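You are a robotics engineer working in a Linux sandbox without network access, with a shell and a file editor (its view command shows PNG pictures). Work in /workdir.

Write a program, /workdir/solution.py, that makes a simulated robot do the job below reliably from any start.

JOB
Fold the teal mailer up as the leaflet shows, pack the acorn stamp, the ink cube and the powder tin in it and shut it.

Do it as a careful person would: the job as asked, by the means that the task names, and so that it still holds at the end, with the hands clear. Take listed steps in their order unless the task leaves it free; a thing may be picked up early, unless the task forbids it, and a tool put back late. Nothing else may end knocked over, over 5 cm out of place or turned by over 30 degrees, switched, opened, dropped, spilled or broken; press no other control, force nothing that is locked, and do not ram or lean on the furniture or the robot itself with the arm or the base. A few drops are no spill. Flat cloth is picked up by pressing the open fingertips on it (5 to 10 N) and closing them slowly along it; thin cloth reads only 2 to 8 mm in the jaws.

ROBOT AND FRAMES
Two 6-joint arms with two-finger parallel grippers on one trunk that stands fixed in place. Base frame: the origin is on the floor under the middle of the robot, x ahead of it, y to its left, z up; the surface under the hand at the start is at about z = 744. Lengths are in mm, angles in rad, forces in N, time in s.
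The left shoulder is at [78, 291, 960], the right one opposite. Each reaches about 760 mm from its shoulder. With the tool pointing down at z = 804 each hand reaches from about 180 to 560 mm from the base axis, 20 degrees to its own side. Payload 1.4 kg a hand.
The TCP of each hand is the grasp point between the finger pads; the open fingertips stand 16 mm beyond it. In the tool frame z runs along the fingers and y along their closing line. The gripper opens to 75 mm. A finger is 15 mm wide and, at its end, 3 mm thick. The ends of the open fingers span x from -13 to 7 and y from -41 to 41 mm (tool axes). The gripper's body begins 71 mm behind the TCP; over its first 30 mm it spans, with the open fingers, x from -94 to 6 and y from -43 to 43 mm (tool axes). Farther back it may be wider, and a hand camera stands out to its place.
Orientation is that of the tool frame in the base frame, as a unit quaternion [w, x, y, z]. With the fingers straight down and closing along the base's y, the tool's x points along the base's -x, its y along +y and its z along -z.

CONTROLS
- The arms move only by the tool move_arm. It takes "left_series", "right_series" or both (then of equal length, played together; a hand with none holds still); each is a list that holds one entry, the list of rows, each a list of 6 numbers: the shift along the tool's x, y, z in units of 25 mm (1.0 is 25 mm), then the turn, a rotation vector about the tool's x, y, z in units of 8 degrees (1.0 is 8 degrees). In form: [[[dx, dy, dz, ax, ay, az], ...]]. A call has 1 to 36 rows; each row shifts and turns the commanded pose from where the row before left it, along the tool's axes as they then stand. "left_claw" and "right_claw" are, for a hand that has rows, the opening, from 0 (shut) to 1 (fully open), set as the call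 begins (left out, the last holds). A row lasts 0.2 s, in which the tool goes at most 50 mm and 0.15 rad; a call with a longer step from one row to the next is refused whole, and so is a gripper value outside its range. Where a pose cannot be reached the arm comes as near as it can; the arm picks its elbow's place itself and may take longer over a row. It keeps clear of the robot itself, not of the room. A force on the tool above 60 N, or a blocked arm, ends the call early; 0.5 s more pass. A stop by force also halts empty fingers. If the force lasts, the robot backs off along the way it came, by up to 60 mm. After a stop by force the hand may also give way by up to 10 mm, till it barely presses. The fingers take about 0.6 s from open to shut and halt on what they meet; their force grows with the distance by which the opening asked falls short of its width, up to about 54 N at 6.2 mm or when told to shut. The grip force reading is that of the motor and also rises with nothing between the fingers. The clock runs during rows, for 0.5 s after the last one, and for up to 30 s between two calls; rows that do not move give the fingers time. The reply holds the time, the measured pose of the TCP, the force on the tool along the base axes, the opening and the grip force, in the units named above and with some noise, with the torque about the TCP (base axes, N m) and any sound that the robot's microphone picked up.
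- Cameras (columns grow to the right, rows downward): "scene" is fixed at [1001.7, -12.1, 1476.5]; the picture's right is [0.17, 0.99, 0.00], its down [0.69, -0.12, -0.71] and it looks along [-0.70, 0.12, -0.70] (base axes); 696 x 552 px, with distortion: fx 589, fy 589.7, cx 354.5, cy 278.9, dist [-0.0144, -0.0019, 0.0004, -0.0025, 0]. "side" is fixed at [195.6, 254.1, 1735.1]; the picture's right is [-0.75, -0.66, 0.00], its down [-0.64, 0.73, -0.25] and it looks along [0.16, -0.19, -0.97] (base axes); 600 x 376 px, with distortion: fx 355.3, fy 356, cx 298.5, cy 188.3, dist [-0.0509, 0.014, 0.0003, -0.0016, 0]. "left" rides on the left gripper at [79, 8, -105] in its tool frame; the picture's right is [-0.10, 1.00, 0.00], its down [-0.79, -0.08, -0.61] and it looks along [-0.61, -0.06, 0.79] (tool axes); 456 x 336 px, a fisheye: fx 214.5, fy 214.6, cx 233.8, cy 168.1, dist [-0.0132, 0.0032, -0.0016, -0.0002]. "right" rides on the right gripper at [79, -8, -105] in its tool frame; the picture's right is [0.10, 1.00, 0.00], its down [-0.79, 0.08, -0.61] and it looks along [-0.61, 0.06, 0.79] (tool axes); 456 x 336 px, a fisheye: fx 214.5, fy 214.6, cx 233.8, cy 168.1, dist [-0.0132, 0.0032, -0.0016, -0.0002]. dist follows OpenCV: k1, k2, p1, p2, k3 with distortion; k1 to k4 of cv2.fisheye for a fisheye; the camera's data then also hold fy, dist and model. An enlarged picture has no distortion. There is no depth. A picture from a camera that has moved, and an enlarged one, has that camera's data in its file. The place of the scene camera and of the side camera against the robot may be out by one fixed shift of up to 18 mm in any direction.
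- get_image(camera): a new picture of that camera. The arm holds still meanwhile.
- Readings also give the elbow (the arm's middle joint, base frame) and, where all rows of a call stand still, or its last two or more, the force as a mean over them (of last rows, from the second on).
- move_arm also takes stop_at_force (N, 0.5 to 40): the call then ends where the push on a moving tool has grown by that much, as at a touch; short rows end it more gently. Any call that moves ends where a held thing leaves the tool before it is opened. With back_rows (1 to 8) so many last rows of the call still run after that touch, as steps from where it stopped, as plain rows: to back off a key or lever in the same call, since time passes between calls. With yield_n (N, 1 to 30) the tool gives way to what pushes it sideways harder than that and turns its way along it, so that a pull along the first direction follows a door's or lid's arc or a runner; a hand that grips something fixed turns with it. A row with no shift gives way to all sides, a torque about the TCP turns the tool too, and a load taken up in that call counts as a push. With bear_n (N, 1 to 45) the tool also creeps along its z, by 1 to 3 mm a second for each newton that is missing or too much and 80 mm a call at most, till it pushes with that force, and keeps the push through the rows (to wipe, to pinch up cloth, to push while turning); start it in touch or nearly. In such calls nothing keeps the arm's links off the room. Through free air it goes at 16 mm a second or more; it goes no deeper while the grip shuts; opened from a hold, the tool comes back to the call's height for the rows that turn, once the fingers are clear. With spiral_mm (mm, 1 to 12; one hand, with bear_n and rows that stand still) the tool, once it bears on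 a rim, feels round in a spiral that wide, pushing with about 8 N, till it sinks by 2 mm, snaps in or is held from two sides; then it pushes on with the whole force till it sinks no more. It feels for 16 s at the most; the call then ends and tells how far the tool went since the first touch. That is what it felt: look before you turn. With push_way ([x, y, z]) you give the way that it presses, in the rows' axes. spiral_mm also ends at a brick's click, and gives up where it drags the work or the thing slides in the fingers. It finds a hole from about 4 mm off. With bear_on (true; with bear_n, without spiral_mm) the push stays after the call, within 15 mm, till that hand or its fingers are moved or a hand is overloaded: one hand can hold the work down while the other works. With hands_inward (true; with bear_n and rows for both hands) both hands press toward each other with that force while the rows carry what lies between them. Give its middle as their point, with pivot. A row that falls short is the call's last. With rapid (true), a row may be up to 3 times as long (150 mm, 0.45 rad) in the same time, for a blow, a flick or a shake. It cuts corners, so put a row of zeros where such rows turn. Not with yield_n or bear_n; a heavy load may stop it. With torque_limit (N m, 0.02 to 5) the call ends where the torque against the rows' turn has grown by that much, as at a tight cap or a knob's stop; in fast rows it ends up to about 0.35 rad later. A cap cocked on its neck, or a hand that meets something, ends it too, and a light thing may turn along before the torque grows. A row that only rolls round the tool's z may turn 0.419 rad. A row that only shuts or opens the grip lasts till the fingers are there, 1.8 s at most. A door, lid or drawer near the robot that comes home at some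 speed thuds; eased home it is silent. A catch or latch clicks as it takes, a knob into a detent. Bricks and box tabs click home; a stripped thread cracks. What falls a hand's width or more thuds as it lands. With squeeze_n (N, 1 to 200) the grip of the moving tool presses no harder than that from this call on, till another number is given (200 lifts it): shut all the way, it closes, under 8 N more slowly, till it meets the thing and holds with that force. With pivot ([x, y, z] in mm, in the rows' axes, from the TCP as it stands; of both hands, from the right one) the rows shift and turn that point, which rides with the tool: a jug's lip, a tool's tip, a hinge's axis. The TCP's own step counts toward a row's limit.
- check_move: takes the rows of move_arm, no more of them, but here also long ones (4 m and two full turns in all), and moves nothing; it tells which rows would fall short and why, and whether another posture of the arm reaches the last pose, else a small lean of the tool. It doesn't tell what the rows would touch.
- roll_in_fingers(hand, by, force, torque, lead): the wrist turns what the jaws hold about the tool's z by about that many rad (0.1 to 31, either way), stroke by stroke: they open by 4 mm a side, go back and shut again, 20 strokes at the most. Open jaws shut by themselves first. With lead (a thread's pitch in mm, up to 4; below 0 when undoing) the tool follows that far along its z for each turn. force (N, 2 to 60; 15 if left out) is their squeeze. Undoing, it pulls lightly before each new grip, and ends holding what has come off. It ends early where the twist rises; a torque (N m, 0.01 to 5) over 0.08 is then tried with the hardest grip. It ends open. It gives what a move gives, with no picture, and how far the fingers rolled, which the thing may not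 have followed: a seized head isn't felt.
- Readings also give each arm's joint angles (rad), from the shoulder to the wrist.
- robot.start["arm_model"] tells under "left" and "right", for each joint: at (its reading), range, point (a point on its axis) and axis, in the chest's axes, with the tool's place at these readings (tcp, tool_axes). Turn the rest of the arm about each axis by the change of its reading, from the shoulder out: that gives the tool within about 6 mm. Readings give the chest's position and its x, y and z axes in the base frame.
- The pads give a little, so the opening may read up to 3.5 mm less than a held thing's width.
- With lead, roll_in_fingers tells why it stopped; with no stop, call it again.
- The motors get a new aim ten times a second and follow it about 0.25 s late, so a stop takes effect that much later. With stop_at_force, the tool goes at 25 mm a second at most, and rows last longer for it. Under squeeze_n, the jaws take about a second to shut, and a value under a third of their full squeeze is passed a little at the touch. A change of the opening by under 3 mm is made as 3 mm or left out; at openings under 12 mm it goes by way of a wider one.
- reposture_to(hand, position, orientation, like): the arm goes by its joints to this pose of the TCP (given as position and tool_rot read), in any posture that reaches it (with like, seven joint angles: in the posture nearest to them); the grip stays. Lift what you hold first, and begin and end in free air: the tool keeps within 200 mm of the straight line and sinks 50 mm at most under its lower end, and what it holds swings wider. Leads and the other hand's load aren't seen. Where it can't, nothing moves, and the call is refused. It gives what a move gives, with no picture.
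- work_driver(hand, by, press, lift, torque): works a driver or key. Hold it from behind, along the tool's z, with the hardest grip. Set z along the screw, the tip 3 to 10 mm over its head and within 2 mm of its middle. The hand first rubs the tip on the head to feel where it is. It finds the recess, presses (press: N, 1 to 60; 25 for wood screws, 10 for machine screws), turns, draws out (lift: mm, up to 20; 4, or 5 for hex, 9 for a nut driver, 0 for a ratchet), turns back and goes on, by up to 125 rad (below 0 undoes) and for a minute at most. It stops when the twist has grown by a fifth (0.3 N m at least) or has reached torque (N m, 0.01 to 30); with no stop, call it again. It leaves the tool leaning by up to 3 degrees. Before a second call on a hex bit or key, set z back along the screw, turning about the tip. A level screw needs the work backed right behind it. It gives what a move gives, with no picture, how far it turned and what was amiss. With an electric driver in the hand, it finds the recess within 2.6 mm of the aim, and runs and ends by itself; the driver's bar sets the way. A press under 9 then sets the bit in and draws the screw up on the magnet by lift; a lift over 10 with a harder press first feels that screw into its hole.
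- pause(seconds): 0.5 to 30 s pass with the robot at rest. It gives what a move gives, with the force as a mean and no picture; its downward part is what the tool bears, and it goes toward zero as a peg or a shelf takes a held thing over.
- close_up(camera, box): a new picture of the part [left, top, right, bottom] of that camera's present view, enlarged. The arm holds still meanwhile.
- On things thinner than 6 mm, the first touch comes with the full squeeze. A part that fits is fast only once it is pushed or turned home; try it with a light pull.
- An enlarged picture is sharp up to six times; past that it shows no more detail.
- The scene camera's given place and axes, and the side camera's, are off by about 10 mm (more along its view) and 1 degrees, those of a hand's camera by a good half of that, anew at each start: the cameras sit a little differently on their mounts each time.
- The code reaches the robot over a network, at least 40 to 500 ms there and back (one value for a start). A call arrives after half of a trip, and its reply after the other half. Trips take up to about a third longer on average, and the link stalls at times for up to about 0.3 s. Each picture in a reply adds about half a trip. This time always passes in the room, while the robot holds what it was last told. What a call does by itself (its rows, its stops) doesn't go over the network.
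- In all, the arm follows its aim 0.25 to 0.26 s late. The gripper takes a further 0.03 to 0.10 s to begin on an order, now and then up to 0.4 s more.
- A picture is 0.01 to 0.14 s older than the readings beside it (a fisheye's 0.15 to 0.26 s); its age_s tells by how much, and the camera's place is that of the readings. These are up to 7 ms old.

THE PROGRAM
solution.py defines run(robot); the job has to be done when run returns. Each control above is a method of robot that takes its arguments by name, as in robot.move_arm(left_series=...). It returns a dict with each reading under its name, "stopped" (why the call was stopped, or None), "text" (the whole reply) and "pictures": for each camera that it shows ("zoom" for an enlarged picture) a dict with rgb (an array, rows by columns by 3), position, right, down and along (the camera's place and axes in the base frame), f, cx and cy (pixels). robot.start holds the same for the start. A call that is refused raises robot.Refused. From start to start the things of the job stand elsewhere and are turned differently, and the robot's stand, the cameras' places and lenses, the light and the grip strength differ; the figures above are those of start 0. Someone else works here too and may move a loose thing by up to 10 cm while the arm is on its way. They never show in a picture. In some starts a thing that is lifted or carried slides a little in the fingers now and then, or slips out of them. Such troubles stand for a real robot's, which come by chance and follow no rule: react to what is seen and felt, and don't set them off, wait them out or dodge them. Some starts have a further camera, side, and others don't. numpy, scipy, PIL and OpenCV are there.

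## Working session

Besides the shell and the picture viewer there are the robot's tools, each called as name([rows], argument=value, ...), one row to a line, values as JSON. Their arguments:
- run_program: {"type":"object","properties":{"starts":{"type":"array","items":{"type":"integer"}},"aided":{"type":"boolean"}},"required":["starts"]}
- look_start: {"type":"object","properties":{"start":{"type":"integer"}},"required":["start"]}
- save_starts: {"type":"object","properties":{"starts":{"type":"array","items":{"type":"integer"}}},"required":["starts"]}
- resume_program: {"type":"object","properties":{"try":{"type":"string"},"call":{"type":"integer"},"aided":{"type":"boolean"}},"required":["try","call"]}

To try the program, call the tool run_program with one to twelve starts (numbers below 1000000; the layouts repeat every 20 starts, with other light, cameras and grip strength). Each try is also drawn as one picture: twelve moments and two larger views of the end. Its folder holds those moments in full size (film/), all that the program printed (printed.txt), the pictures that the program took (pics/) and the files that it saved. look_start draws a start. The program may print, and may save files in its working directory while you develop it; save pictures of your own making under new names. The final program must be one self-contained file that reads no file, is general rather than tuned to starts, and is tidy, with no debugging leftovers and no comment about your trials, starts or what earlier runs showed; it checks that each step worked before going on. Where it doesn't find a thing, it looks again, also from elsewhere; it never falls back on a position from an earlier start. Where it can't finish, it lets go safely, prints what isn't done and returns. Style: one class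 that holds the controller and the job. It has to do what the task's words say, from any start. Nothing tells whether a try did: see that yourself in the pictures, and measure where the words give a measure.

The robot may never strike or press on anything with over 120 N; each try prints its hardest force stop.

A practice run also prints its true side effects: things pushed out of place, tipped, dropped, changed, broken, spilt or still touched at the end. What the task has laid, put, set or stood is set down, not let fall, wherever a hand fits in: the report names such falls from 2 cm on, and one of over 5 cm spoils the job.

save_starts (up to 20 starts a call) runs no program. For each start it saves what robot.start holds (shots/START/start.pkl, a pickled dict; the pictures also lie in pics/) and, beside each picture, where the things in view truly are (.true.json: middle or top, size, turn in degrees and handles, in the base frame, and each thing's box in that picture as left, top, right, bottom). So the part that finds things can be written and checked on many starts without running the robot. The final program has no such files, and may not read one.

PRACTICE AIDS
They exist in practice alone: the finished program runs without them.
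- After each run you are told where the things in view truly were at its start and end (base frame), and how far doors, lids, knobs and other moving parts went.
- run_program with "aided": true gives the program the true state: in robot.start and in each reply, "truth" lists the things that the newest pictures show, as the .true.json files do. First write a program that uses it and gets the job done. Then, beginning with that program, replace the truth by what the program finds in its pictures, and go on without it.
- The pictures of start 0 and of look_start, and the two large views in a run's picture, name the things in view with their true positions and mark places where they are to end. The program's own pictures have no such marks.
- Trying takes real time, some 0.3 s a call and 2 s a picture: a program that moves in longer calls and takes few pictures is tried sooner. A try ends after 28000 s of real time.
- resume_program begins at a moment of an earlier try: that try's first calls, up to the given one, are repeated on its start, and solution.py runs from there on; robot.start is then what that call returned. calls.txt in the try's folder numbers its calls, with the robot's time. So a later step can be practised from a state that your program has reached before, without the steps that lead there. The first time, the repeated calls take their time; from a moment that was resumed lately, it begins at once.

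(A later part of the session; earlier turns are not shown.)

```bash
cd /workdir && sed -n 420,900p dev/sol.py
```

```text
            camera = self.robot.close_up(camera=hand, box=box)['pictures']['zoom']
        (read, read_axes), (tcp, axes) = self.read_pose(hand), self.pose(hand)
        camera = shifted(dict(camera, name=hand), np.kron(np.eye(2), read_axes) @ self.mount[hand])
        place = tcp + axes @ read_axes.T @ (camera['position'] - read)
        return shifted(camera, np.r_[place - camera['position'], rotvec(axes @ read_axes.T)])

    def finger_hull(self, camera, hand, side, sections):
        tcp, axes = self.pose(hand)
        corners = [(x, side * (y + self.gap(hand) / 2), z) for z, least, *ys in sections for x in (least, 6.7) for y in ys]
        return cv2.convexHull(np.round(16 * project(camera, tcp + corners @ axes.T)).astype('i4'))

    def find_mount(self, hand):
        """Finds how the hand's camera sits on its mount from where it sees the open fingertips."""
        camera = self.picture(hand, [140, 95, 325, 235])
        tcp, axes = self.pose(hand)
        light = np.log(camera['rgb'][..., 1:].astype('f4').sum(2) + 20)
        tips = tcp + [(6.7, side * (self.gap(hand) / 2 + 1), 16) for side in (-1, 1)] @ axes.T
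        seen = project(camera, tips)
        for side, pixel in zip((-1, 1), seen):
            shape = np.zeros(light.shape, 'u1')
            cv2.fillConvexPoly(shape, self.finger_hull(camera, hand, side, FINGER[:2]), 255, cv2.LINE_AA, 4)
            shape = shape.astype('f4')
            u, v = np.round(pixel).astype(int)
            pattern = cv2.getRectSubPix(cv2.GaussianBlur(shape, (0, 0), 2.5) - shape, (61, 61), (int(u), int(v)))
            match = cv2.getRectSubPix(cv2.filter2D(light, -1, pattern - pattern.mean()), (151, 151), (int(u), int(v)))
            match = cv2.resize(match, None, fx=4, fy=4, interpolation=cv2.INTER_CUBIC)
            pixel += (np.array(cv2.minMaxLoc(match)[3]) + .5) / 4 - 75.5
        to_base = np.kron(np.eye(2), axes)
        spread = vec(8, 8, 8, .01, .01, .01)
        self.mount[hand] += spread * least_squares(
            lambda e: np.r_[2 * (project(shifted(camera, to_base @ (e * spread)), tips) - seen).ravel(), e],
            np.zeros(6)).x - np.r_[ROUNDING, ZERO]

    def develop(self, camera):
        """Adds how teal each pixel is, in all (`teal`) and for its brightness (`share`); NaN on the hands."""
        rgb = cv2.GaussianBlur(camera['rgb'].astype('f4'), (0, 0), .8)
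        hidden = np.zeros(rgb.shape[:2], 'u1')
        for hand in HANDS:
            for side in (-1, 1):
                body = [(z, -94, -self.gap(hand) / 2, 44 - self.gap(hand) / 2) for z in (-70, -200)]
                for sections in (FINGER[:2], FINGER[1:3], FINGER[2:], body):
                    cv2.fillConvexPoly(hidden, self.finger_hull(camera, hand, side, sections), 1, shift=4)
        other = OTHER[camera['name']]
        for middle, radius in zip(self.balls(other, self.joints(other))[0], BULK[:, 4]):
            size = camera['f'] * (radius + 5) / np.linalg.norm(middle - camera['position'])
            cv2.circle(hidden, project(camera, middle).astype(int).tolist(), int(size), 1, -1)
        if camera.get('model') == 'fisheye':
            rows, columns = np.indices(hidden.shape)
            hidden[np.hypot(columns - camera['cx'], rows - camera['cy']) > 1.04 * camera['f']] = 1
        rgb[cv2.dilate(hidden, np.ones((5, 5), 'u1')) > 0] = np.nan
        red, rest = rgb[..., 0] + 1, rgb[..., 1:].mean(2) + 1
        if camera['name'] not in self.table_hue:
            origin = self.frame()[0]
            span = np.arange(-200, 201, 8)
            colours = sample(rgb, project(camera, grid(origin[0] + 50 + .7 * span, origin[1] + 1.4 * span, origin[2]))) + 1
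            hues = colours[..., 0] / colours[..., 1:].mean(2)
            colours = colours[hues > np.nanpercentile(hues, 8) + .25]
            self.table_hue[camera['name']] = np.median(colours / colours[:, :1], 0)
        hue = self.table_hue[camera['name']]
        teal = rest - red * hue[1:].mean()
        return dict(camera, smooth=rgb / hue, teal=teal, share=np.clip(teal / (rest + 4) / .22 - 1, -1, 1))

    def panel_frames(self, folds):
        """Turn and shift that take each flat panel to its place in the base frame."""
        origin, turn = self.frame()
        turns, shifts = {None: turn}, {None: origin}
        for (name, panel), angle in zip(PANELS.items(), np.radians(folds)):
            turns[name] = turns[panel.parent] @ rot(panel.axis * angle)
            shifts[name] = shifts[panel.parent] + (turns[panel.parent] - turns[name]) @ panel.hinge
        return np.array([turns[name] for name in PANELS]), np.array([shifts[name] for name in PANELS])

    def depth(self, frames, eye, points):
        """How far beyond each point the ray to it first meets the mailer."""
        reach = np.full(len(points), np.inf)
        for number, (turn, shift) in enumerate(zip(*frames)):
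            start, rays = (eye - shift) @ turn, unit(points - eye) @ turn
            length = (np.copysign(1.5, start[2]) - start[2]) / (rays[:, 2] + 1e-9)
            u, v = np.clip(2 * (start[:2] + rays[:, :2] * length[:, None]) + 600.5, 0, 1199).astype(int).T
            reach = np.where((self.labels[v, u] == number) & (length > 0), np.minimum(reach, length), reach)
        return reach - np.linalg.norm(points - eye, axis=1)

    def edges(self, camera, folds):
        """The rim points in view: numbers, flat and true places, ways out, and which border on the table."""
        frames, eye = self.panel_frames(folds), camera['position']
        turns, shifts = frames[0][RIM_PANEL], frames[1][RIM_PANEL]
        flat = RIM + 1.5 * Z * np.sign(((eye - shifts) * turns[..., 2]).sum(1))[:, None]
        points, out = np.einsum('nij,nj->ni', turns, flat) + shifts, np.einsum('nij,nj->ni', turns, RIM_OUT)
        slant = abs((unit(points - eye) * turns[..., 2]).sum(1))
        beyond = self.depth(frames, eye, points + 6 * out)
        keep = np.flatnonzero((self.depth(frames, eye, points - out) > -3) & (beyond > 5) & (slant > .17))
        return keep, flat[keep], points[keep], out[keep], np.isinf(beyond[keep])

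    def seek(self, camera, reach, turn):
        """Moves the mailer's place to where its outline best matches the picture, within these bounds."""
        _, _, points, out, outer = self.edges(camera, self.folds)
        origin = self.frame()[0]
        points, out = points[outer][::3] - origin, out[outer][::3]
        steps = np.linspace(-reach, reach, 2 * int(reach // 14) + 5)
        shifts = grid(steps, steps, 0).reshape(-1, 1, 3)
        best = (-np.inf, ZERO, 0)
        for yaw in np.radians(np.linspace(-turn, turn, 2 * int(turn // 5) + 3)):
            inside, outside = (sample(camera['share'], project(camera, origin + shifts + (points + d * out) @ rot(yaw * Z).T))
                               for d in (-10, 10))
            score = np.nansum(inside - outside, 1)
            best = max(best, (score.max(), shifts[score.argmax(), 0], yaw), key=lambda entry: entry[0])
        self.estimate[PLACE] += [*best[1], best[2]]

    def silhouette(self, camera, folds):
        turns, shifts = (part[RIM_PANEL] for part in self.panel_frames(folds))
        pixels = np.round(16 * project(camera, np.einsum('nij,nj->ni', turns, RIM) + shifts)).astype('i4')
        inside = np.zeros(camera['share'].shape, 'u1')
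        for number in NUMBER.values():
            cv2.fillPoly(inside, [pixels[RIM_PANEL == number]], 1, shift=4)
        return inside > 0

    def settle(self, camera):
        """The folds, within their play, whose silhouette matches the picture best."""
        def merit(folds):
            stray = np.square((folds - self.folds) / (self.play + 1e-6)).sum()
            return np.nansum(camera['share'][self.silhouette(camera, folds)]) - 40 * stray

        folds, moves = self.folds, np.diag(self.play)[self.play > 2]
        if self.play[NUMBER['back']] and self.play[NUMBER['lid']]:
            moves = [*moves, 4. * np.array([(name == 'back') - 1.3 * (name == 'lid') for name in PANELS])]
        for span in (3, 1.5, .7):
            for move in moves:
                folds = max((folds + move * part for part in np.linspace(-span, span, 7)), key=merit)
        return folds

    def fit(self, camera, doubt, start, windows):
        """Fits the camera's place and the folds that have play to the edges in the picture.

        Gives the camera's motion, its remaining doubt, the folds, their play and the share of the outline found.
        """
        free = np.flatnonzero(self.play)
        prior = np.diag(np.r_[np.zeros(6), self.play[free] ** -2])
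        prior[:6, :6] = np.linalg.inv(doubt)
        change = np.r_[np.zeros(6), (start - self.folds)[free]]
        nudges = np.r_[[.1] * 3, [1e-3] * 3, [.1] * len(free)]

        def folds(values):
            angles = self.folds.copy()
            angles[free] += values[6:]
            return angles

        def pixels(values, flat):
            turns, shifts = (part[RIM_PANEL[keep]] for part in self.panel_frames(folds(values)))
            return project(shifted(camera, values), np.einsum('nij,nj->ni', turns, flat) + shifts)

        for window in windows:
            keep, flat, _, _, outer = self.edges(shifted(camera, change), folds(change))
            here = pixels(change, flat)
            normals = unit(pixels(change, flat + np.cross(Z, RIM_OUT[keep])) - here)[:, ::-1] * [1, -1]
            normals *= np.sign((normals * (pixels(change, flat + RIM_OUT[keep]) - here)).sum(1))[:, None]
            offsets = np.arange(-window - 1, window + 1.1, .25)
            line = here[:, None] + normals[:, None] * offsets[:, None]
            if window > 4:
                profile = 30 * sample(camera['share'], line)
            else:
                profile = sample(camera['teal'], line)
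            drop = profile[:, :-8] - profile[:, 8:]
            in_view = np.isfinite(drop[:, drop.shape[1] // 2])
            drop = np.nan_to_num(np.where(outer[:, None], drop, abs(drop) * (window <= 4)))
            index = (drop * (1 - .3 * (offsets[4:-4] / window) ** 2 * (window > 4))).argmax(1)
            miss = offsets[4:-4][index]
            found = in_view & (drop.max(1) > (7 if window > 4 else 4.5)) & (abs(miss) < window)
            slope = np.column_stack([((pixels(change + n, flat) - here) * normals).sum(1) / n.sum()
                                     for n in np.diag(nudges)])
            noise, step = max(.5, window / 5), 0 * change
            for softness in (4, 2, 1, 1):
                weight = found * np.where(outer, .12, .04) / (noise ** 2 + ((miss - slope @ step) / softness) ** 2)
                sureness = prior + slope.T @ (weight[:, None] * slope)
                step = np.linalg.solve(sureness, slope.T @ (weight * miss) - prior @ change)
            change = change + step
        good = found & (abs(miss) < 1.6)
        self.debug = (here, in_view, outer, good)
        left_over, play = np.linalg.inv(sureness), 0 * self.play
        play[free] = np.minimum(self.play[free], np.hypot(np.sqrt(left_over.diagonal()[6:]), 3))
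        return change[:6], left_over[:6, :6], folds(change), play, good[outer].sum() / (in_view[outer].sum() + 5)

    def loosen(self, shift):
        """Allows for the mailer having slid by about so much."""
        self.doubt[PLACE, PLACE] += np.diag([shift, shift, 0, shift / 150]) ** 2

    def look(self, hand, slid=2, search=False):
        """Updates the mailer's place, its folds and the arm's errors; says whether the picture fitted."""
        camera, read = self.develop(self.picture(hand)), self.chain(hand, self.joints(hand))
        before, results = (self.estimate, self.doubt), []
        for reach in (0, 35, 120) if search else (0,):
            self.estimate, self.doubt = before[0].copy(), before[1].copy()
            self.loosen(slid + reach / 3)
            if reach:
                self.seek(camera, reach, reach / 3)
            lever = np.zeros((6, len(self.estimate)))
            lever[:, PLACE] = -carry(camera['position'] - self.frame()[0])[:, [0, 1, 2, 5]]
            lever[:, ERRORS[hand]] = carry(camera['position'] - read[0]) @ self.error_basis(hand, *read)
            doubt = lever @ self.doubt @ lever.T + np.diag([.7] * 3 + [.004] * 3) ** 2
            windows = (24, 18, 13, 9, 6, 4, 3, 3)[0 if search else 2:]
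            motion, left_over, folds, play, share = self.fit(camera, doubt, self.settle(camera), windows)
            gain = self.doubt @ lever.T @ np.linalg.inv(doubt)
            results.append((share, self.estimate + gain @ motion,
                            self.doubt - gain @ (doubt - left_over) @ gain.T, folds, play))
            if share > .75:
                break
        best = max(results, key=lambda result: result[0])
        self.estimate, self.doubt, self.folds, self.play = best[1:] if best[0] > .5 else (*before, self.folds, self.play)
        return best[0] > .5

    def fold(self, name):
        return self.folds[NUMBER[name]]

    def expect(self, angles, play=6):
        """Notes at what angles these folds should now stand, give or take `play`."""
        for name, angle in angles.items():
            self.folds[NUMBER[name]], self.play[NUMBER[name]] = angle, play

    def inspect(self, hand, slid=4, views=None):
        """Looks at the mailer from above, and from elsewhere if that picture doesn't fit."""
        k = SIDE[hand]
        for x, y, z in views or ((130, -20, 150), (170, 20, 170), (110, -50, 200)):
            self.to(hand, leaning(-20 * k, 10, -Y), (k * x, y, z))
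            if self.look(hand, slid, search=True):
                return
        raise Trouble("the mailer doesn't look as it should")

    def check(self, name, least, most):
        if not least <= self.fold(name) <= most:
            raise Trouble(f'the {name} panel stands at {self.fold(name):.0f} degrees')

    def calibrate(self, hand):
        """Learns an arm's errors by looking at the mailer with the wrist in various postures."""
        k = SIDE[hand]
        self.claw[hand] = 1.
        for number, (x, y, z, to_x, to_y, camera) in enumerate((
                (-20, 60, 130, 10, 10, -X), (-20, 130, 80, 15, 45, -X), (-20, 130, 80, 20, -10, -X),
                (-70, 45, 80, 15, 0, -k * Y), (30, 60, 70, 5, 35, -k * Y))):
            place = self.frame()[0]
            point = vec(np.clip(place[0], 340, 420) + x, place[1] - k * y, place[2] + z)
            self.go(hand, Aim(point, leaning(to_x, k * to_y, camera), TIP, ZERO))
            if number == 0:
                self.find_mount(hand)
            self.look(hand, slid=1, search=True)

    def find_mailer(self):
        self.park(RIGHT)
        for x, y in ((390, 170), (340, 90), (430, 250)):
            self.go(LEFT, Aim(vec(x, y, 920), leaning(-10, 0, -X), TIP, ZERO), claw=1)
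            self.estimate[PLACE][:2] = 380, 170
            self.seek(self.develop(self.picture(LEFT)), 200, 180)
            if self.look(LEFT, slid=20, search=True):
                break
        else:
            raise Trouble("the mailer isn't in view")
        self.calibrate(LEFT)
        self.park(LEFT)
        self.calibrate(RIGHT)

    # ---- Making room

    def chart(self, cameras):
        """Maps how far each spot of the table is from any sharp edge but the mailer's own."""
        origin, turn = self.frame()
        spots = grid(*CHART, origin[2] - 1.5)
        u, v = np.moveaxis(np.clip(2 * (spots - origin) @ turn[:, :2] + 600, 0, 1199).astype(int), 2, 0)
        rooms = []
        for camera in cameras:
            light = (70 * np.log1p(cv2.GaussianBlur(camera['rgb'].astype('f4'), (0, 0), 1.3) / 15)).astype('u1')
            seen = distance(np.isnan(camera['share'])) > 14
            edge = (cv2.Canny(light, 13, 22, L2gradient=True) > 0) & seen
            edge &= distance(self.silhouette(camera, self.folds)) > 4
            edge, seen = (sample(mask.astype('f4'), project(camera, spots)) > .2 for mask in (edge, seen))
            edge &= distance(self.labels[v, u] < 255) > 4
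            _, parts, sizes, _ = cv2.connectedComponentsWithStats((distance(edge) < 2).astype('u1'))
            edge &= sizes[parts, 2:4].max(2) > 16
            seen &= np.linalg.norm(spots - camera['position'], axis=2) < 620
            rooms.append(np.where(seen, 2 * distance(edge), np.inf))
        self.room = np.take_along_axis(np.sort(rooms, 0), np.isfinite(rooms).sum(0)[None] // 2, 0)[0]

    def laid(self, places, points):
        """The x and y of these points of the mailer at each of these places (x, y, yaw in degrees)."""
        (x, y, yaw), (right, back) = places.T[..., None], np.transpose(points)[:2]
        return x + right * cos(yaw) - back * sin(yaw), y + right * sin(yaw) + back * cos(yaw)

    def clearance(self, places, outline):
        return self.room[tuple(np.clip((value - span[0]) / 2, 0, len(span) - 1).astype(int)
                               for value, span in zip(self.laid(places, outline), CHART))].min(1)

    def place(self):
        x, y, _, yaw = self.estimate[PLACE]
        return vec(x, y, (np.degrees(yaw) + 270) % 360 - 270)

    def best_place(self, outline, wish, spread):
        """The place nearest to `wish` that has room for this outline and for the hand in front, and a free way there."""
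        places = np.stack(np.meshgrid(np.arange(260, 470, 5.), np.arange(40, 280, 10.), np.arange(-112, -58, 4.)), -1)
        places = np.vstack([self.place(), places.reshape(-1, 3)])
        cost = np.square((places - wish) / spread).sum(1)
        cost += np.square(np.maximum(0, (230, 160) - self.laid(places, [(25, -111), (-218, -35)])[0]) / 7).sum(1)
        cost += np.interp(self.clearance(places, outline), [2, 4, 10, 22], [400, 25, 5, 0])
        for part in (.35, .7):
            cost += 40 * (self.clearance(places[0] + part * (places - places[0]), outline) < 2)
        return places[cost.argmin()]

    def survey(self):
        cameras = []
        for hand, places in ((RIGHT, (-70,)), (LEFT, (120, 320))):
            self.park(OTHER[hand])
            for y in places:
                for x, lean in ((350, -22), (440, 18)):
                    self.go(hand, Aim(vec(x, y, self.frame()[0][2] + 170), leaning(lean, 0, -X), TIP, ZERO), claw=0)
                    cameras.append(self.develop(self.picture(hand)))
        self.chart(cameras)

    def haul(self, hands, goal):
        """Slides the mailer over the table to a place, by the hands that pinch it or press on it."""
        origin, way = self.frame()[0], goal - self.place()
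        shift, turn = way * (1, 1, 0), np.radians(way) * Z
        parts = np.linspace(0, 1, 3 + int(np.linalg.norm(way * (1, 1, 2)) / 12))
        before = {hand: self.lag(hand, self.aims[hand]) for hand in hands}
        self.move({hand: [aim._replace(point=origin + shift * t + rot(turn * t) @ (aim.point - origin),
                                       axes=rot(turn * t * (len(hands) == 1)) @ aim.axes) for t in parts]
                   for hand, aim in self.aims.items() if hand in hands}, 15)
        ends = {hand: self.aims[hand] for hand in hands}
        for _ in range(3):
            lags = {hand: (self.lag(hand, ends[hand]) - before[hand]) * (1, 1, 0) for hand in hands}
            if max(map(np.linalg.norm, lags.values())) < 3 or max(map(self.load, hands)) > 22:
                break
            self.move({hand: [self.aims[hand]._replace(point=self.aims[hand].point + .8 * lag)] for hand, lag in lags.items()}, 8)
        self.move({hand: [aim] for hand, aim in ends.items()}, 10)
        self.estimate[PLACE] += [*shift, turn[2]]
        self.loosen(5)

    def reaching(self, hand, point):
        """Tool axes, in the base frame, with which a hand gets to a point on the table with ease."""
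        way = (point - self.arms[hand]['point'][0]) * (1, 1, 0)
        lean = np.interp(np.linalg.norm(way), [380, 630], [0, 42])
        return facing(unit(way) * sin(lean) - Z * cos(lean), -way)

    def lay_out(self):
        """Slides the flat mailer under two fingertips to where both hands can work on it."""
        self.spot(THINGS)
        self.survey()
        goal = self.best_place(np.vstack([RIM, (25, -119, 0), (-25, -119, 0)]), vec(380, 130, -84), vec(30, 60, 12))
        for _ in range(4):
            if np.linalg.norm((goal - self.place()) / (6, 12, 3)) < 1.5:
                return
            origin, turn = self.frame()
            aims = {}
            for hand, k in SIDE.items():
                spots = np.array([(k * x, y, 2) for x, y in ((115, -83), (125, 0), (115, 83), (70, 160))])
                ends = origin + spots @ turn.T, goal + spots @ rot(np.radians(goal[2]) * Z).T
                point = ends[0][np.linalg.norm(np.array(ends)[..., :2] - (370, 110 - 180 * k), axis=2).max(0).argmin()]
                aims[hand] = Aim(point, self.reaching(hand, point), TIP, ZERO)
            above = {hand: [aim._replace(point=aim.point + 50 * Z)] for hand, aim in aims.items()}
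            self.move(above, claws={LEFT: 0, RIGHT: 0})
            self.move({hand: [aim, aim._replace(force=-8 * Z)] for hand, aim in aims.items()}, 10)
            self.haul(HANDS, goal)
            self.move({hand: [aim._replace(force=ZERO), aim._replace(point=aim.point + 70 * Z, force=ZERO)]
                       for hand, aim in self.aims.items()})
            self.park(RIGHT)
            self.inspect(LEFT)
        if np.linalg.norm((goal - self.place()) / (6, 12, 3)) > 4:
            raise Trouble("the mailer doesn't slide into place")

    # ---- Ways to handle card

    def hold(self, hand, x, y, force, axes):
        """Presses the mailer on the table with the shut fingertips."""
        self.to(hand, axes, (x, y, 90), claw=0)
        self.look(hand)
        point = vec(x, y, 1.5 + abs(axes[2]) @ (6.7, 2.5, 0))
        self.to(hand, axes, point + 12 * Z)
        self.go(hand, *[self.aim(point, axes, force * part) for part in (0, .3, .6, 1)], step=10)

    def hold_floor(self, hand):
        k = SIDE[hand]
        if not self.aims[hand].force.any():
            self.hold(hand, 25 * k, 0, vec(-2 * k, 0, -36), leaning(-35 * k, 8, k * X))

    def unhold(self, hand, height=85):
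        self.shift(hand, ZERO, step=12)
        self.shift(hand, height * Z)

    def lever_up(self, hand, hinge, way, radius, angle, camera, tilt=8, push=8, lift=2, press=4):
        """Sets a fingertip against the cut edge of a flat panel and swings the panel up by that edge."""
        axes = leaning(*tilt * way[:2], camera)
        at = partial(self.aim, axes=axes, tip=pad(axes, way, .7))
        edge = hinge - radius * way - Z
        start = edge - np.clip(at(edge).point[0] - 205, 6, 11) * way
        self.go(hand, at(edge + 45 * Z), claw=.7)
        self.look(hand)
        self.go(hand, at(start + 8 * Z))
        self.go(hand, at(start), at(start + 2 * way, force=-press * Z),
                at(edge, force=7 * way - press * Z), at(edge, force=push * way - 2 * Z), step=5)
        arc = [at(hinge - Z - radius * inward, force=push * inward + lift * onward)
               for inward, onward in (swung(way, t) for t in np.arange(2, angle + 1, 2))]
        for part in filter(None, (arc[:8], arc[8:])):
            self.go(hand, *part, step=8)
            reached = self.tip(hand) - hinge
            if np.linalg.norm(reached) < radius - 8:
                break
        self.go(hand, at(hinge + unit(reached) * (radius + 12)), step=15)
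        return np.linalg.norm(reached) > radius - 8

    def sweep(self, hand, axes, tip, hinge, way, radius, start, end, deep=0, push=0, **options):
        """Follows a panel's edge round its hinge, with the fingers `deep` past the edge."""
        fingers, aims = unit(way * (axes[:, 2] @ way) + Z * axes[2, 2]), []
        for t in np.linspace(start, end, int(abs(start - end) / 8) + 2):
            inward, onward = swung(way, t)
            point = hinge - radius * inward + deep * (fingers if fingers @ onward < 0 else inward) - 1.5 * onward
            aims.append(self.aim(point, axes, push * (onward + max(0, cos(t)) * inward), tip))
        self.go(hand, *aims, step=15, **options)

    def bear_down(self, hand, aims):
        """Presses on from aim to aim, each time waiting till the card has given way."""
        for aim in aims:
            for _ in range(6):
                self.go(hand, aim, aim, step=5)
                if self.load(hand) < 42:
                    break
            else:
                return

    # ---- Front and back walls

    def raise_front(self):
        """Lifts floor and front wall about the back crease, pinches the wall, and lays the floor down again."""
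        self.park(LEFT)
        x = -25 if 232 < self.aim((-25, -111, 0), np.eye(3)).point[0] < 300 else 25
        hinge, radius = vec(x, 54, 0), 165.5
        self.hold(RIGHT, x + 56, 100, vec(0, -2, -36), leaning(-45, -8, X + .6 * Y))
        for tilt, push in ((3, 7), (7, 7), (0, 6), (5, 10)):
            if self.lever_up(LEFT, hinge, Y, radius, 66, -X, tilt, push):
                break
        else:
            raise Trouble("the front edge doesn't come up")
        axes = leaning(0, 10, -X)
        follow = partial(self.sweep, LEFT, axes, pad(axes, Y, .7), hinge, Y)
        follow(radius + 16, 66, 55)
        self.expect({'floor': 24}, 8)
        self.expect({'front': 0}, 4)
        self.look(LEFT)
        follow(radius + 14, 55, self.fold('floor') + 3)
        self.to(LEFT, axes, hinge - radius * swung(Y, self.fold('floor') - 2)[0] - (0, 11, 20), tip=pad(axes, Y, .7))
        follow(radius, self.fold('floor'), 70, 24, 2)

        def wall(floor, slope):
            point = hinge - 108 * swung(Y, floor)[0] - 31 * swung(Y, slope)[0]
            return self.aim(point, leaning(0, 90 - slope, -X))

        self.go(LEFT, *[wall(68, 76)] * 4, claw=0)
        if not 1 < self.gap(LEFT) < 5:
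            raise Trouble("the front wall isn't between the fingers")
        self.go(LEFT, *[wall(floor, 84) for floor in (60, 50, 38)], step=15)
        self.unhold(RIGHT, 30)
        self.shift(RIGHT, vec(100, 0, 50), vec(190, -50, 100))
        self.go(LEFT, *[wall(floor, 88) for floor in (28, 18, 9, 0)],
                *[wall(0, slope) for slope in (100, 110, 120, 105, 90)], step=15)
        self.haul([LEFT], self.best_place(RIM.clip((-230, -56, 0), (230, 195, 0)), vec(378, 130, -84), vec(15, 50, 8)))
        self.go(LEFT, wall(0, 78), wall(0, 62), step=15)
        self.expect({'front': 60, 'back': self.fold('floor'), 'lid': 0})
        self.expect({'floor': 0}, 0)
        self.inspect(RIGHT, views=((240, -20, 150), (270, 30, 170)))
        self.grip(LEFT, .5)
        self.shift(LEFT, vec(0, -22, 48), vec(-30, -10, 110), vec(-220, 30, 130))

    def crease_front(self):
        """Bends the front wall flat onto the floor, so that it springs back to upright."""
        axes, hinge = leaning(22, 10, -X), vec(-50, -54, 0)
        tip = pad(axes, Y, .5)

        def over(angle, force=0):
            push = 4 * sin(angle) * Y - force * Z if force else ZERO
            return self.aim(hinge + 3 * Z - 51 * swung(Y, angle)[0], axes, push, tip)

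        self.hold(RIGHT, 42, 28, vec(0, -2, -38), leaning(-45, 10, X))
        self.to(LEFT, axes, (-150, -90, 110), (-50, -105, 75), tip=tip, claw=.5)
        self.look(LEFT)
        self.to(LEFT, axes, (-50, -105, 25), tip=tip)
        self.sweep(LEFT, axes, tip, hinge, Y, 57.5, 50, 115, 13, 4)
        self.go(LEFT, over(122, 2), over(134, 4), step=6)
        self.bear_down(LEFT, [over(angle, force) for angle, force in np.linspace((140, 10), (168, 36), 9)])
```

```bash
cd /workdir && sed -n 900,1360p dev/sol.py
```

```text
        self.bear_down(LEFT, [over(angle, force) for angle, force in np.linspace((140, 10), (168, 36), 9)])
        self.go(LEFT, over(140), over(110), over(80), step=12)
        self.to(LEFT, axes, (-50, -70, 100), (-170, -50, 110), tip=tip)
        self.expect({'front': 91, 'left front ear': -31, 'right front ear': -31})

    def raise_back(self):
        """Takes the lid by its wing and cranks the back wall over, with the lid kept upright."""
        axes, hinge = leaning(15, 0, X), vec(-100, 54, 0)
        tip = pad(axes, -Y, .8)
        self.to(LEFT, leaning(20, 10, -Y), (-150, 0, 160))
        self.hold(RIGHT, 25, -29, vec(0, 2, -38), leaning(-38, 32, X))
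        self.inspect(LEFT, views=((150, 0, 160), (180, 30, 180)))
        start = self.fold('back') - 3
        behind = hinge - 151 * swung(-Y, start)[0] + vec(-7, 17, -18)
        self.to(LEFT, axes, (-107, 110, behind[2] + 65), behind + 60 * Z, behind, tip=tip, claw=.8)
        self.sweep(LEFT, axes, tip, hinge, -Y, 151, start, 80, 20, 2)

        def crank(wall, lid, press=0, push=0):
            inward, onward = swung(-Y, wall)
            return self.aim(hinge - 58 * inward - 25 * swung(-Y, lid)[0], leaning(15, lid - 90, X),
                            push * onward - press * Z, TIP + 43 * vec(-sin(15), 0, cos(15)))

        self.go(LEFT, *[crank(83, 83, 0, 4)] * 4, claw=0)
        if not 1 < self.gap(LEFT) < 5:
            raise Trouble("the lid's wing isn't between the fingers")
        self.go(LEFT, crank(100, 98, 0, 4), crank(115, 110, 0, 5), crank(130, 115, 0, 7), step=8)
        self.bear_down(LEFT, [crank(*values, 9) for values in np.linspace((140, 111, 2), (167, 90, 24), 8)])
        self.go(LEFT, crank(150, 90, 0, 6), crank(130, 85, 0, 4), crank(110, 80, 0, 2), crank(100, 78), step=8)
        self.grip(LEFT, .6)
        self.shift(LEFT, vec(-70, 0, 30), vec(-100, -50, 30))
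        self.expect({'back': 88, 'lid': -30, 'left back ear': -31, 'right back ear': -31})
        self.unhold(RIGHT, 100)

    def fold_ears(self, hand):
        """Bends the two ears of one side far in, so that they spring back to a right angle."""
        k = SIDE[hand]
        if self.aims[hand].force.any():
            self.unhold(hand)
        self.inspect(hand)
        self.to(hand, leaning(-25 * k, 0, -Y), (200 * k, -20, 110), claw=0)
        self.hold_floor(OTHER[hand])

        def push(j, angle, clear=4, axes=None):
            along, onward = vec(k * cos(angle), -j * sin(angle), 0), vec(-k * sin(angle), -j * cos(angle), 0)
            point = vec(92.4 * k, 55 * j, np.interp(angle, [-10, 105, 166], [12, 30, 24]) + 2 * (clear > 6))
            point += (37 * along if angle > 0 else 50 * along - 13 * k * X) - clear * onward
            if axes is None:
                axes = leaning(-36 * k, np.interp(angle, [50, 120], [0, 18] if j > 0 else [10, 0]), k * X)
            return self.aim(point, axes, 2 * onward)

        low = leaning(-60 * k, 0, -Y)
        self.to(hand, low, (190 * k, 90, 60))
        self.look(hand)
        self.to(hand, low, (160 * k, 115, 20))
        self.go(hand, push(1, -40, 30, low), *[push(1, t, 7, low) for t in np.linspace(-40, 85, 10)], step=12)
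        self.to(hand, low, (135 * k, 70, 24), (175 * k, 70, 60), (175 * k, 60, 80))
        self.expect({hand + ' back ear': 40, 'back': 86})
        for j, start, name in ((1, 15, 'back'), (-1, -40, 'front')):
            steep = leaning(-36 * k, 0, k * X)
            self.to(hand, steep, (165 * k, 60 * j, 70))
            self.look(hand)
            self.to(hand, steep, (152 * k, (70 - start) * j, 25))
            self.go(hand, push(j, start, 20), *[push(j, t) for t in np.linspace(start, 166, 20)], step=12)
            self.go(hand, *[push(j, t) for t in (140, 110, 80, 55)], step=15)
            self.to(hand, steep, (150 * k, 10 * j, 40), (160 * k, 0, 70))
            self.expect({f'{hand} {name} ear': 85, name: 80})

    def square_walls(self):
        """Nudges the front and back walls upright, so that the side walls pass over the ears."""
        axes = leaning(36, 0, -X)
        self.to(LEFT, axes, (-170, -60, 45), (-130, -90, 45), (-75, -90, 42))
        self.to(LEFT, axes, (-75, -52, 42), step=12)
        self.to(LEFT, axes, (-75, -80, 42), (-150, -80, 60), (-200, 0, 80))
        self.expect({'front': 89})
        axes = leaning(68, 0, -Y)
        self.to(LEFT, axes, (-190, 80, 60))
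        self.look(LEFT)
        self.to(LEFT, axes, (-150, 88, 28), (-78, 88, 28))
        self.to(LEFT, axes, (-78, 50, 28), step=12)
        self.to(LEFT, axes, (-78, 80, 28), (-150, 85, 28), (-190, 60, 80))
        self.expect({'back': 88})

    # ---- Side walls

    def raise_side(self, hand):
        """Lifts the inner wall, pinches it, and sets the creases above and below the outer wall."""
        k = SIDE[hand]
        way, hinge = -k * X, vec(154 * k, -6, 0)
        if self.aims[hand].force.any():
            self.unhold(hand)
        self.to(hand, leaning(0, 0, -Y), (230 * k, -6, 90))
        self.hold_floor(OTHER[hand])
        for tilt, push in ((3, 7), (7, 7), (0, 6), (5, 10)):
            if self.lever_up(hand, hinge, way, 64, 56, -Y, tilt, push, 1.6):
                break
        else:
            raise Trouble("the side's edge doesn't come up")
        axes = leaning(-25 * k, 12, -Y)
        follow = partial(self.sweep, hand, axes, pad(axes, way, .6), hinge, way)
        follow(82, 56, 20, 15, claw=.6)
        follow(64, 24, 62, 22, 1.6)

        def wall(outer, inner, push=0):
            inward = swung(way, outer)[0]
            point = vec(95.7 * k, -8, 0) - 58.3 * inward - 42 * swung(way, inner)[0]
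            return self.aim(point, leaning(k * (inner - 90), 15, -Y), push * inward)

        self.go(hand, *[wall(3, 65)] * 4, claw=0)
        if not 1 < self.gap(hand) < 5:
            raise Trouble("the inner wall isn't between the fingers")
        self.go(hand, wall(3, 70, 6), wall(3, 90, 8), wall(3, 112, 8), step=10)
        self.go(hand, wall(30, 112, 3), wall(55, 112), wall(80, 112), step=10)
        self.go(hand, wall(40, 90), step=10)
        self.grip(hand, .5)
        self.shift(hand, vec(0, -10, 40))

    def crease_side(self, hand):
        """Bends the wall's top and its foot further, so that the side stands like a tent."""
        k = SIDE[hand]

        def at(x, z, inward=0, down=0):
            return self.aim((k * x, -8, z), leaning(-10 * k, 20, -Y), vec(-k * inward, 0, -down))

        self.go(hand, at(200, 100), at(190, 60), claw=0)
        self.go(hand, at(150, 58, 2), at(135, 55, 4, 3), at(128, 40, 4, 6), at(130, 25, 5, 8), at(132, 16, 7, 9), step=8)
        self.go(hand, at(130, 30), at(130, 60), at(160, 75), step=8)
        axes = leaning(-45 * k, 20, -Y)
        self.to(hand, axes, (190 * k, -8, 60), (180 * k, -8, 12))
        follow = partial(self.sweep, hand, axes, TIP, vec(95.7 * k, -8, 0), -k * X, 60)
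        follow(20, 92, 14, 2)
        follow(92, 35, 14)
        self.to(hand, axes, (190 * k, -8, 30))

    def roll_side(self, hand):
        """Gathers the tent between the fingers, squeezes its foot and strokes it down till its tabs click."""
        k, clicks = SIDE[hand], self.clicks
        axes = leaning(-45 * k, 22, -Y)
        self.to(hand, axes, (230 * k, -10, 120), (215 * k, -10, 28), tip=pad(axes, -k * X, .75), claw=.75)
        for tilt, claw, x, z in ((45, .75, 128, 28), (40, .72, 113, 37), (35, .7, 98, 40), (20, .65, 98, 35),
                                 (10, .56, 98, 30), (3, .42, 98, 28), (0, .34, 98, 22), (0, .38, 98, 14)):
            axes = leaning(-tilt * k, 15, -Y)
            self.to(hand, axes, (x * k, -5, z), tip=pad(axes, -k * X, claw), step=8, claw=claw)
        for z in (15, 30, 15, 30):
            if self.claw[hand] < .3:
                self.to(hand, axes, (92.4 * k, -5, z))
            self.to(hand, axes, *[(92.4 * k, -5, z)] * 3, claw=0)
            self.grip(hand, 0, squeeze_n=10)
            self.go(hand, self.aim((92.4 * k, -5, 5), axes, -22 * Z), step=5)
            self.to(hand, axes, (92.4 * k, -5, 8), claw=.18, squeeze_n=200)
            if self.clicks > clicks:
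                break
        self.to(hand, axes, (92.4 * k, -5, 12), claw=.35)
        self.to(hand, axes, (92.4 * k, -15, 80), (200 * k, -15, 100))
        if self.clicks == clicks:
            raise Trouble("the tabs didn't click")
        self.expect({hand + ' outer': 90, hand + ' top': 88, hand + ' inner': 92, 'front': 90, 'back': 89,
                     hand + ' front ear': 90, hand + ' back ear': 90}, 0)

    # ---- Packing

    def find_block(self, camera, name, xs, ys, ground):
        """Finds the stamp or the ink cube as what its warm silhouettes at top and foot have in common.

        The cube is the one with the white label.
        """
        red, _, blue = np.moveaxis(np.log(camera['smooth'] + 4), 2, 0)
        size, coloured = BLOCKS[name]
        warmths = [sample(red - blue, project(camera, grid(xs, ys, ground + size[2] - down))) for down in (0, coloured)]
        for level in (.18, .27, .4, .55):
            shapes = [(warmth > level).astype('u1') for warmth in warmths]
            for shape in shapes:
                for contour in cv2.findContours(shape, cv2.RETR_LIST, cv2.CHAIN_APPROX_SIMPLE)[0]:
                    if max(cv2.minAreaRect(contour)[1]) < 70:
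                        cv2.fillConvexPoly(shape, cv2.convexHull(contour), 1)
            count, parts = cv2.connectedComponents((distance(distance(~np.all(shapes, 0)) > 6) <= 6).astype('u1'))
            for part in (parts == number for number in range(1, count)):
                middle, sides, angle = cv2.minAreaRect(np.argwhere(part))
                misfit = abs(np.sort(sides)[::-1] - size[:2]).sum() + 60 * max(0, 1 - part.sum() / (np.prod(sides) + 1))
                palest, warmest = np.nanpercentile(warmths[0][part], (15, 85))
                if (palest < min(.25, warmest / 4)) == (name == CUBE) and warmest > .45:
                    yield Thing(1.1 - misfit / 30, vec(xs[0] + middle[0], ys[0] + middle[1], ground), angle, sides)

    def find_tin(self, camera, xs, ys, ground):
        """Finds the tin by its round top, which is lighter and creamier than what is round it."""
        red, _, blue = np.moveaxis(np.log(sample(camera['smooth'], project(camera, grid(xs, ys, ground + 18))) + 4), 2, 0)
        cream = cv2.blur(np.nan_to_num(red - blue), (5, 5))
        pale = cv2.blur((abs(cream - .2) < .2).astype('f4'), (27, 27)) > .75
        light = red + 2.5 * cream.clip(0, .2)
        for radius in (17.5, 19, 20.5, 22):
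            inside, outside = (np.array([np.roll(light, (round(r * cos(t)), round(r * sin(t))), (0, 1))
                                         for t in range(0, 360, 15)]) for r in (radius - 3, radius + 3))
            score = cv2.blur(pale * np.sort(np.nan_to_num(inside - outside), 0)[2:12].mean(0), (3, 3))
            i, j = np.unravel_index(score.argmax(), score.shape)
            yield Thing(score[i, j], vec(xs[i], ys[j], ground), None, (44, 44))

    def find_thing(self, camera, name, around, reach):
        """The best match for a thing within `reach` of a point, or None."""
        xs, ys = (np.arange(-reach, reach + 1.) + value for value in around[:2])
        ground = self.frame()[0][2] + 5
        found = self.find_tin(camera, xs, ys, ground) if name == TIN else self.find_block(camera, name, xs, ys, ground)
        return max((thing for thing in found if thing.match > .2), key=lambda thing: thing.match, default=None)

    def spot(self, names):
        """Looks over the table for these things, from as many places as it takes."""
        found = {}
        for x, y, lean in ((430, -200, -5), (500, -250, 22), (340, -130, -15), (500, -80, 25), (360, -330, -12)):
            self.go(RIGHT, Aim(vec(x, y, self.frame()[0][2] + 150), leaning(lean, 0, -X), TIP, ZERO), claw=1)
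            camera = self.develop(self.picture(RIGHT))
            for name in names:
                thing = self.find_thing(camera, name, (x + 10, y), 260)
                if thing and (name not in found or thing.match > found[name].match):
                    found[name] = thing
            if all(name in found and found[name].match > .6 for name in names):
                break
        self.things.update(found)
        for name in set(names) - set(found):
            raise Trouble(f"the {name} isn't in view")

    def strain(self, hand, aim):
        """By how many mm and degrees the hand would miss an aim, and how near it would come to the mailer."""
        before = self.posture[hand], self.wound[hand]
        self.posture[hand] = self.arms[hand]['at']
        self.solve(hand, aim)
        q, (self.posture[hand], self.wound[hand]) = self.posture[hand], before
        tcp, axes = self.corrected(hand, *self.chain(hand, q))
        turns, shifts = (part[RIM_PANEL] for part in self.panel_frames(self.folds))
        gaps = np.linalg.norm(np.einsum('nij,nj->ni', turns, RIM) + shifts - self.balls(hand, q)[0][:, None], axis=2)
        return (np.linalg.norm(tcp + axes @ aim.tip - aim.point) + np.degrees(np.linalg.norm(rotvec(axes @ aim.axes.T)))
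                + max(0, (BULK[:, 4:] + 35 - gaps).max()))

    def best_grasp(self, name, lean):
        """How to take a thing across two opposite sides at about this lean: aim, lean, width and length."""
        thing, grasps = self.things[name], []
        outward = thing.foot - self.arms[RIGHT]['point'][0]
        easy = np.degrees(np.arctan2(outward[1], outward[0]))
        ways = easy + vec(0, 35, -35, 70, -70) if thing.angle is None else thing.angle + vec(0, 90, 180, 270)
        for number, way in enumerate(ways):
            ahead, width = vec(cos(way), sin(way), 0), thing.sides[1 - number % 2]
            tips = thing.foot + np.outer((-1, 1), np.cross(Z, ahead)) * (width / 2 + 12)
            crowding = sum(max(0, 30 - np.linalg.norm(tip - other.foot))
                           for tip in tips for other in self.things.values() if other is not thing)
            for tilt in lean + vec(0, 8, -10, 16, -20) if cos(way - easy) > -.2 else ():
                aim = Aim(thing.foot + 2 * ahead + (7 * sin(tilt) - 1) * Z,
                          facing(ahead * sin(tilt) - Z * cos(tilt), -ahead), TIP, ZERO)
                cost = self.strain(RIGHT, aim) + crowding + abs(tilt - lean) / 4 - 3 * cos(way - easy)
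                grasps.append((cost, aim, tilt, width, thing.sides[number % 2]))
        return min(grasps, key=lambda grasp: grasp[0])[1:]

    def pick(self, name, lean):
        """Takes a thing up, once a look from just above shows it where it was thought to be. Gives lean and length."""
        for _ in range(5):
            thought, aim = self.things[name], self.best_grasp(name, lean)[0]
            self.go(RIGHT, aim._replace(point=aim.point + 52 * Z), claw=1)
            seen = self.find_thing(self.develop(self.picture(RIGHT)), name, thought.foot, 150)
            if seen is None:
                self.spot([name])
                continue
            self.things[name] = seen
            if np.linalg.norm(seen.foot - thought.foot) < 15:
                break
        aim, lean, width, length = self.best_grasp(name, lean)
        self.go(RIGHT, aim._replace(point=aim.point + 40 * Z), claw=min(1, (width + 20) / 75))
        self.go(RIGHT, aim, step=10)
        self.grip(RIGHT, 0, squeeze_n=18)
        if abs(self.gap(RIGHT) - width + 2) > 10:
            raise Trouble(f"the {name} isn't between the fingers")
        self.shift(RIGHT, 42 * Z, step=15)
        return lean, length

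    def pack(self, name):
        """Sets a thing down in the box: the cube in the middle, the farther of the others on the left."""
        if name not in self.things:
            self.spot([name])
        lean, self.lengths[name] = self.pick(name, 31 - 5 * self.row.index(name))
        left, right = -73 + self.lengths[self.row[0]], 68 - self.lengths[self.row[2]]
        x = ((left - 73) / 2, (left + right) / 2, (right + 68) / 2)[self.row.index(name)] - 3.5
        del self.things[name]
        axes, width = leaning(-np.clip(lean, 15, 37 - x / 5), 0, X), self.gap(RIGHT)
        self.to(RIGHT, axes, (175, -10, 50), (140, 0, 78), (x + 10, 0, 78), step=20)
        if width < 12 or self.gap(RIGHT) < 12:
            raise Trouble(f'the {name} slipped out')
        if not self.look(RIGHT, search=True):
            self.inspect(RIGHT)
        self.to(RIGHT, axes, (x, 1, 76))
        self.to(RIGHT, axes, (x, 1, 25), (x, 1, 12), (x, 1, 5), step=12)
        if self.gap(RIGHT) < 12:
            raise Trouble(f'the {name} slipped out')
        self.grip(RIGHT, (self.gap(RIGHT) + 7) / 75, squeeze_n=200)
        self.to(RIGHT, axes, (x + 5, 1, 85), step=15)
        self.to(RIGHT, axes, (175, -10, 100))

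    def ready_box(self):
        """Draws the box toward the things, as far as there is room, and finds them."""
        self.unhold(LEFT)
        self.park(LEFT)
        self.inspect(RIGHT)
        goal = self.best_place(RIM.clip((-98, -56, 0), (98, 195, 0)) * (1.5, 1, 1), vec(382, 110, -84), vec(15, 40, 8))
        if np.linalg.norm((goal - self.place()) / (15, 35, 8)) > 1:
            self.take_wall()
            self.haul([RIGHT], goal)
            self.leave_wall()
        self.spot(THINGS)
        near, far = sorted((STAMP, TIN), key=lambda name: np.linalg.norm(self.things[name].foot - self.arms[RIGHT]['point'][0]))
        self.row = [far, CUBE, near]

    # ---- The lid

    def take_wall(self):
        """Pinches the right side wall with the right hand."""
        axes = leaning(0, 28, -Y)
        self.to(RIGHT, axes, (92.4, -45, 100), claw=.5)
        self.look(RIGHT)
        self.to(RIGHT, axes, (92.4, -12, 28), claw=.3)
        self.grip(RIGHT, 0)
        if not 6 < self.gap(RIGHT) < 13:
            raise Trouble("the side wall isn't between the fingers")

    def leave_wall(self):
        self.shift(RIGHT, ZERO, step=12)
        self.grip(RIGHT, .3)
        self.shift(RIGHT, vec(0, -40, 62), vec(100, -33, 72))

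    def on_lid(self, opening, x, up, inward):
        """A point `up` from the lid's hinge and `inward` of its face, with the lid open by so many degrees."""
        down, outward = swung(Y, opening)
        return vec(x, 54, 58) - up * down - inward * outward

    def lid_pinch(self, *force):
        return self.aim(self.on_lid(90, -68, 66, 0), leaning(20, 0, X), vec(*force))

    def lid_clamp(self, opening, claw=0, x=54, inward=0, force=ZERO):
        axes = facing(swung(Y, opening)[0] * cos(75) - X * sin(75), X)
        return self.aim(self.on_lid(opening, x, 55, inward - 37.5 * claw), axes, force)

    def raise_lid(self):
        """Hooks the lid by its left wing, brings it upright and pinches it."""
        self.inspect(RIGHT)
        self.take_wall()
        self.go(RIGHT, self.aims[RIGHT]._replace(force=-25 * Z), step=8)
        self.inspect(LEFT)
        axes, start = leaning(20, 0, X), 180 - self.fold('back') - self.fold('lid')

        def hook(opening, x, behind=0, push=0):
            return self.aim(self.on_lid(opening, x, 90, 0) + vec(0, behind, -20), axes,
                            -push * swung(Y, opening)[1], pad(axes, -Y, .8))

        self.to(LEFT, axes, (-200, 20, 130), claw=.8)
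        self.go(LEFT, hook(start, -165, 28), hook(start, -102, 28))
        self.go(LEFT, *[hook(opening, -102, 0, 2) for opening in np.linspace(start - 5, 90, 4)], step=10)
        self.go(LEFT, hook(90, -68, 0, 2), step=10)
        self.go(LEFT, *[self.lid_pinch(0, -2, 0)] * 4, claw=0)
        if not 1 < self.gap(LEFT) < 5:
            raise Trouble("the lid isn't between the fingers")
        self.go(LEFT, self.lid_pinch(0, -2, -22), step=8)
        self.expect({'lid': 0})
        self.leave_wall()

    def fold_right_wing(self):
        """Sweeps the wing round and clamps it flat on the lid; that hand then holds the lid."""
        def sweep(angle, claw, ahead=8, radius=31, push=6):
            return self.lid_clamp(90, claw, 84.4 + radius * cos(angle) - ahead * sin(angle),
                                  radius * sin(angle) + ahead * cos(angle), -push * vec(sin(angle), cos(angle), 0))

        self.go(RIGHT, sweep(0, .8, -20, 100, 0), claw=.8)
        self.look(RIGHT)
        self.go(RIGHT, sweep(0, .8, -20, 34, 0))
        for angle, claw in ((0, .8), (20, .8), (45, .8), (70, .8), (90, .8), (120, .8), (145, .6)):
            self.move({RIGHT: [sweep(angle, claw)], LEFT: [self.lid_pinch(2 * sin(angle), 3 * cos(angle) - 2.5, -22)]},
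                      10, {RIGHT: claw})
        for claw in (.3, 0, 0):
            self.go(RIGHT, self.lid_clamp(90, claw, inward=30 * claw), claw=claw)
        if not 4 < self.gap(RIGHT) < 14:
            raise Trouble("the wing isn't clamped on the lid")
        self.move({RIGHT: [self.lid_clamp(90, force=vec(0, -4, -18))], LEFT: [self.lid_pinch(0, 0, 0)]}, 10)
        self.expect({'right wing': 175})
        self.grip(LEFT, .5)
        self.shift(LEFT, vec(-107, 0, 16))

    def fold_left_wing(self):
        """Pushes the wing in, and lowers the lid till the side wall keeps it there."""
        def push(opening, angle, ahead=5, radius=36):
            down, outward = swung(Y, opening)
            along, onward = -X * cos(angle) - outward * sin(angle), X * sin(angle) - outward * cos(angle)
            return self.aim(self.on_lid(opening, -84.4, 58, 0) + radius * along + ahead * onward,
                            facing(down + X, -X), 6 * onward * (ahead > 0))

        self.go(LEFT, push(90, 0, -25, 100), claw=0)
        self.look(LEFT)
        self.go(LEFT, push(90, 0, -25))
        self.go(LEFT, *[push(90, angle) for angle in np.linspace(15, 95, 7)], step=10)
        for opening, press in ((75, 14), (62, 10), (50, 8)):
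            force = -2 * swung(Y, opening)[1] - press * Z
            self.move({LEFT: [push(opening, 95)], RIGHT: [self.lid_clamp(opening, force=force)]}, 10)
        self.expect({'lid': 38, 'left wing': 85})
        self.shift(LEFT, vec(-54, 15, 15))
        self.to(LEFT, leaning(20, 0, -X), (-140, -5, 130), (-140, -5, 200))

    def tuck_in(self):
        """Bends the tuck flap down with one finger, and lowers the lid by that corner till the flap is inside."""
        def bend(angle, lean=0, behind=3, push=6):
            axes, (back, outward) = leaning(20, lean, -X), swung(Y, 52 - angle)
            return self.aim(self.on_lid(52, -25, 105, 0) - 35 * back + behind * outward, axes,
                            -push * (Z + .25 * outward * Y), pad(axes, Y, 1))

        def corner(opening, lean):
            return self.aim(self.on_lid(opening, -25, 105, 0) + 32 * vec(0, sin(lean), -cos(lean)),
                            leaning(20, lean, -X), -4 * Z)

        self.go(RIGHT, self.lid_clamp(52, force=-7 * Z), step=8)
        self.look(LEFT, 5)
        self.go(LEFT, bend(0, -10, 25, 0), claw=1)
        self.go(LEFT, bend(0, push=2), *map(bend, (10, 30, 50, 75, 95)), step=10)
        self.expect({'tuck': 80})
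        self.look(LEFT, 5)
        for claw, lean in ((.8, 6), (.7, 10), (.6, 12)):
            self.go(LEFT, corner(52, lean), claw=claw, step=8)
        self.go(RIGHT, self.lid_clamp(52))
        self.grip(RIGHT, .3)
        self.go(RIGHT, self.lid_clamp(52, x=135), step=12)
        self.go(RIGHT, self.lid_clamp(70, x=195))
        self.expect({'right wing': 100})
        for opening, lean in ((42, 21), (34, 28), (28, 32), (23, 34)):
            self.expect({'tuck': 108})
            self.look(LEFT, 5)
            self.go(LEFT, corner(opening, lean), step=8)
            self.expect({'lid': 90 - opening})
        self.look(LEFT, 5)

    def press_lid(self):
        axes = leaning(-50, 8, X)
        self.to(RIGHT, axes, (150, -20, 115), (60, -20, 110), claw=0)
        self.to(RIGHT, axes, (60, -20, 90), step=10)
        self.shift(LEFT, vec(0, -5, 14), step=5, claw=.66)
        self.shift(LEFT, vec(-20, -24, 48), vec(-180, 0, 80))
        self.go(RIGHT, self.aim((60, -25, 66), axes), self.aim((60, -25, 64), axes, -12 * Z), step=6)
        self.unhold(RIGHT, 40)
        self.to(RIGHT, leaning(-20, 8, X), (0, -40, 95))
        self.go(RIGHT, self.aim((0, -42, 64), leaning(-20, 8, X)), self.aim((0, -42, 61), leaning(-20, 8, X), -15 * Z), step=6)
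        self.unhold(RIGHT)

    def steps(self):
        yield 'find the mailer', self.find_mailer
        yield 'lay the mailer out', self.lay_out
        yield 'raise the front wall', self.raise_front
        yield 'raise the back wall', self.raise_back
        yield 'crease the front wall', self.crease_front
        for hand in (RIGHT, LEFT):
            yield f'fold the {hand} ears', partial(self.fold_ears, hand)
        yield 'square the walls', self.square_walls
        for hand in HANDS:
            yield f'raise the {hand} side', partial(self.raise_side, hand)
            yield f'crease the {hand} side', partial(self.crease_side, hand)
            yield f'roll the {hand} side', partial(self.roll_side, hand)
        yield 'find the things', self.ready_box
        for name in THINGS:
            yield f'pack the {name}', partial(self.pack, name)
        yield 'raise the lid', self.raise_lid
        yield 'fold the right wing', self.fold_right_wing
        yield 'fold the left wing', self.fold_left_wing
        yield 'tuck the flap in', self.tuck_in
        yield 'press the lid shut', self.press_lid
```

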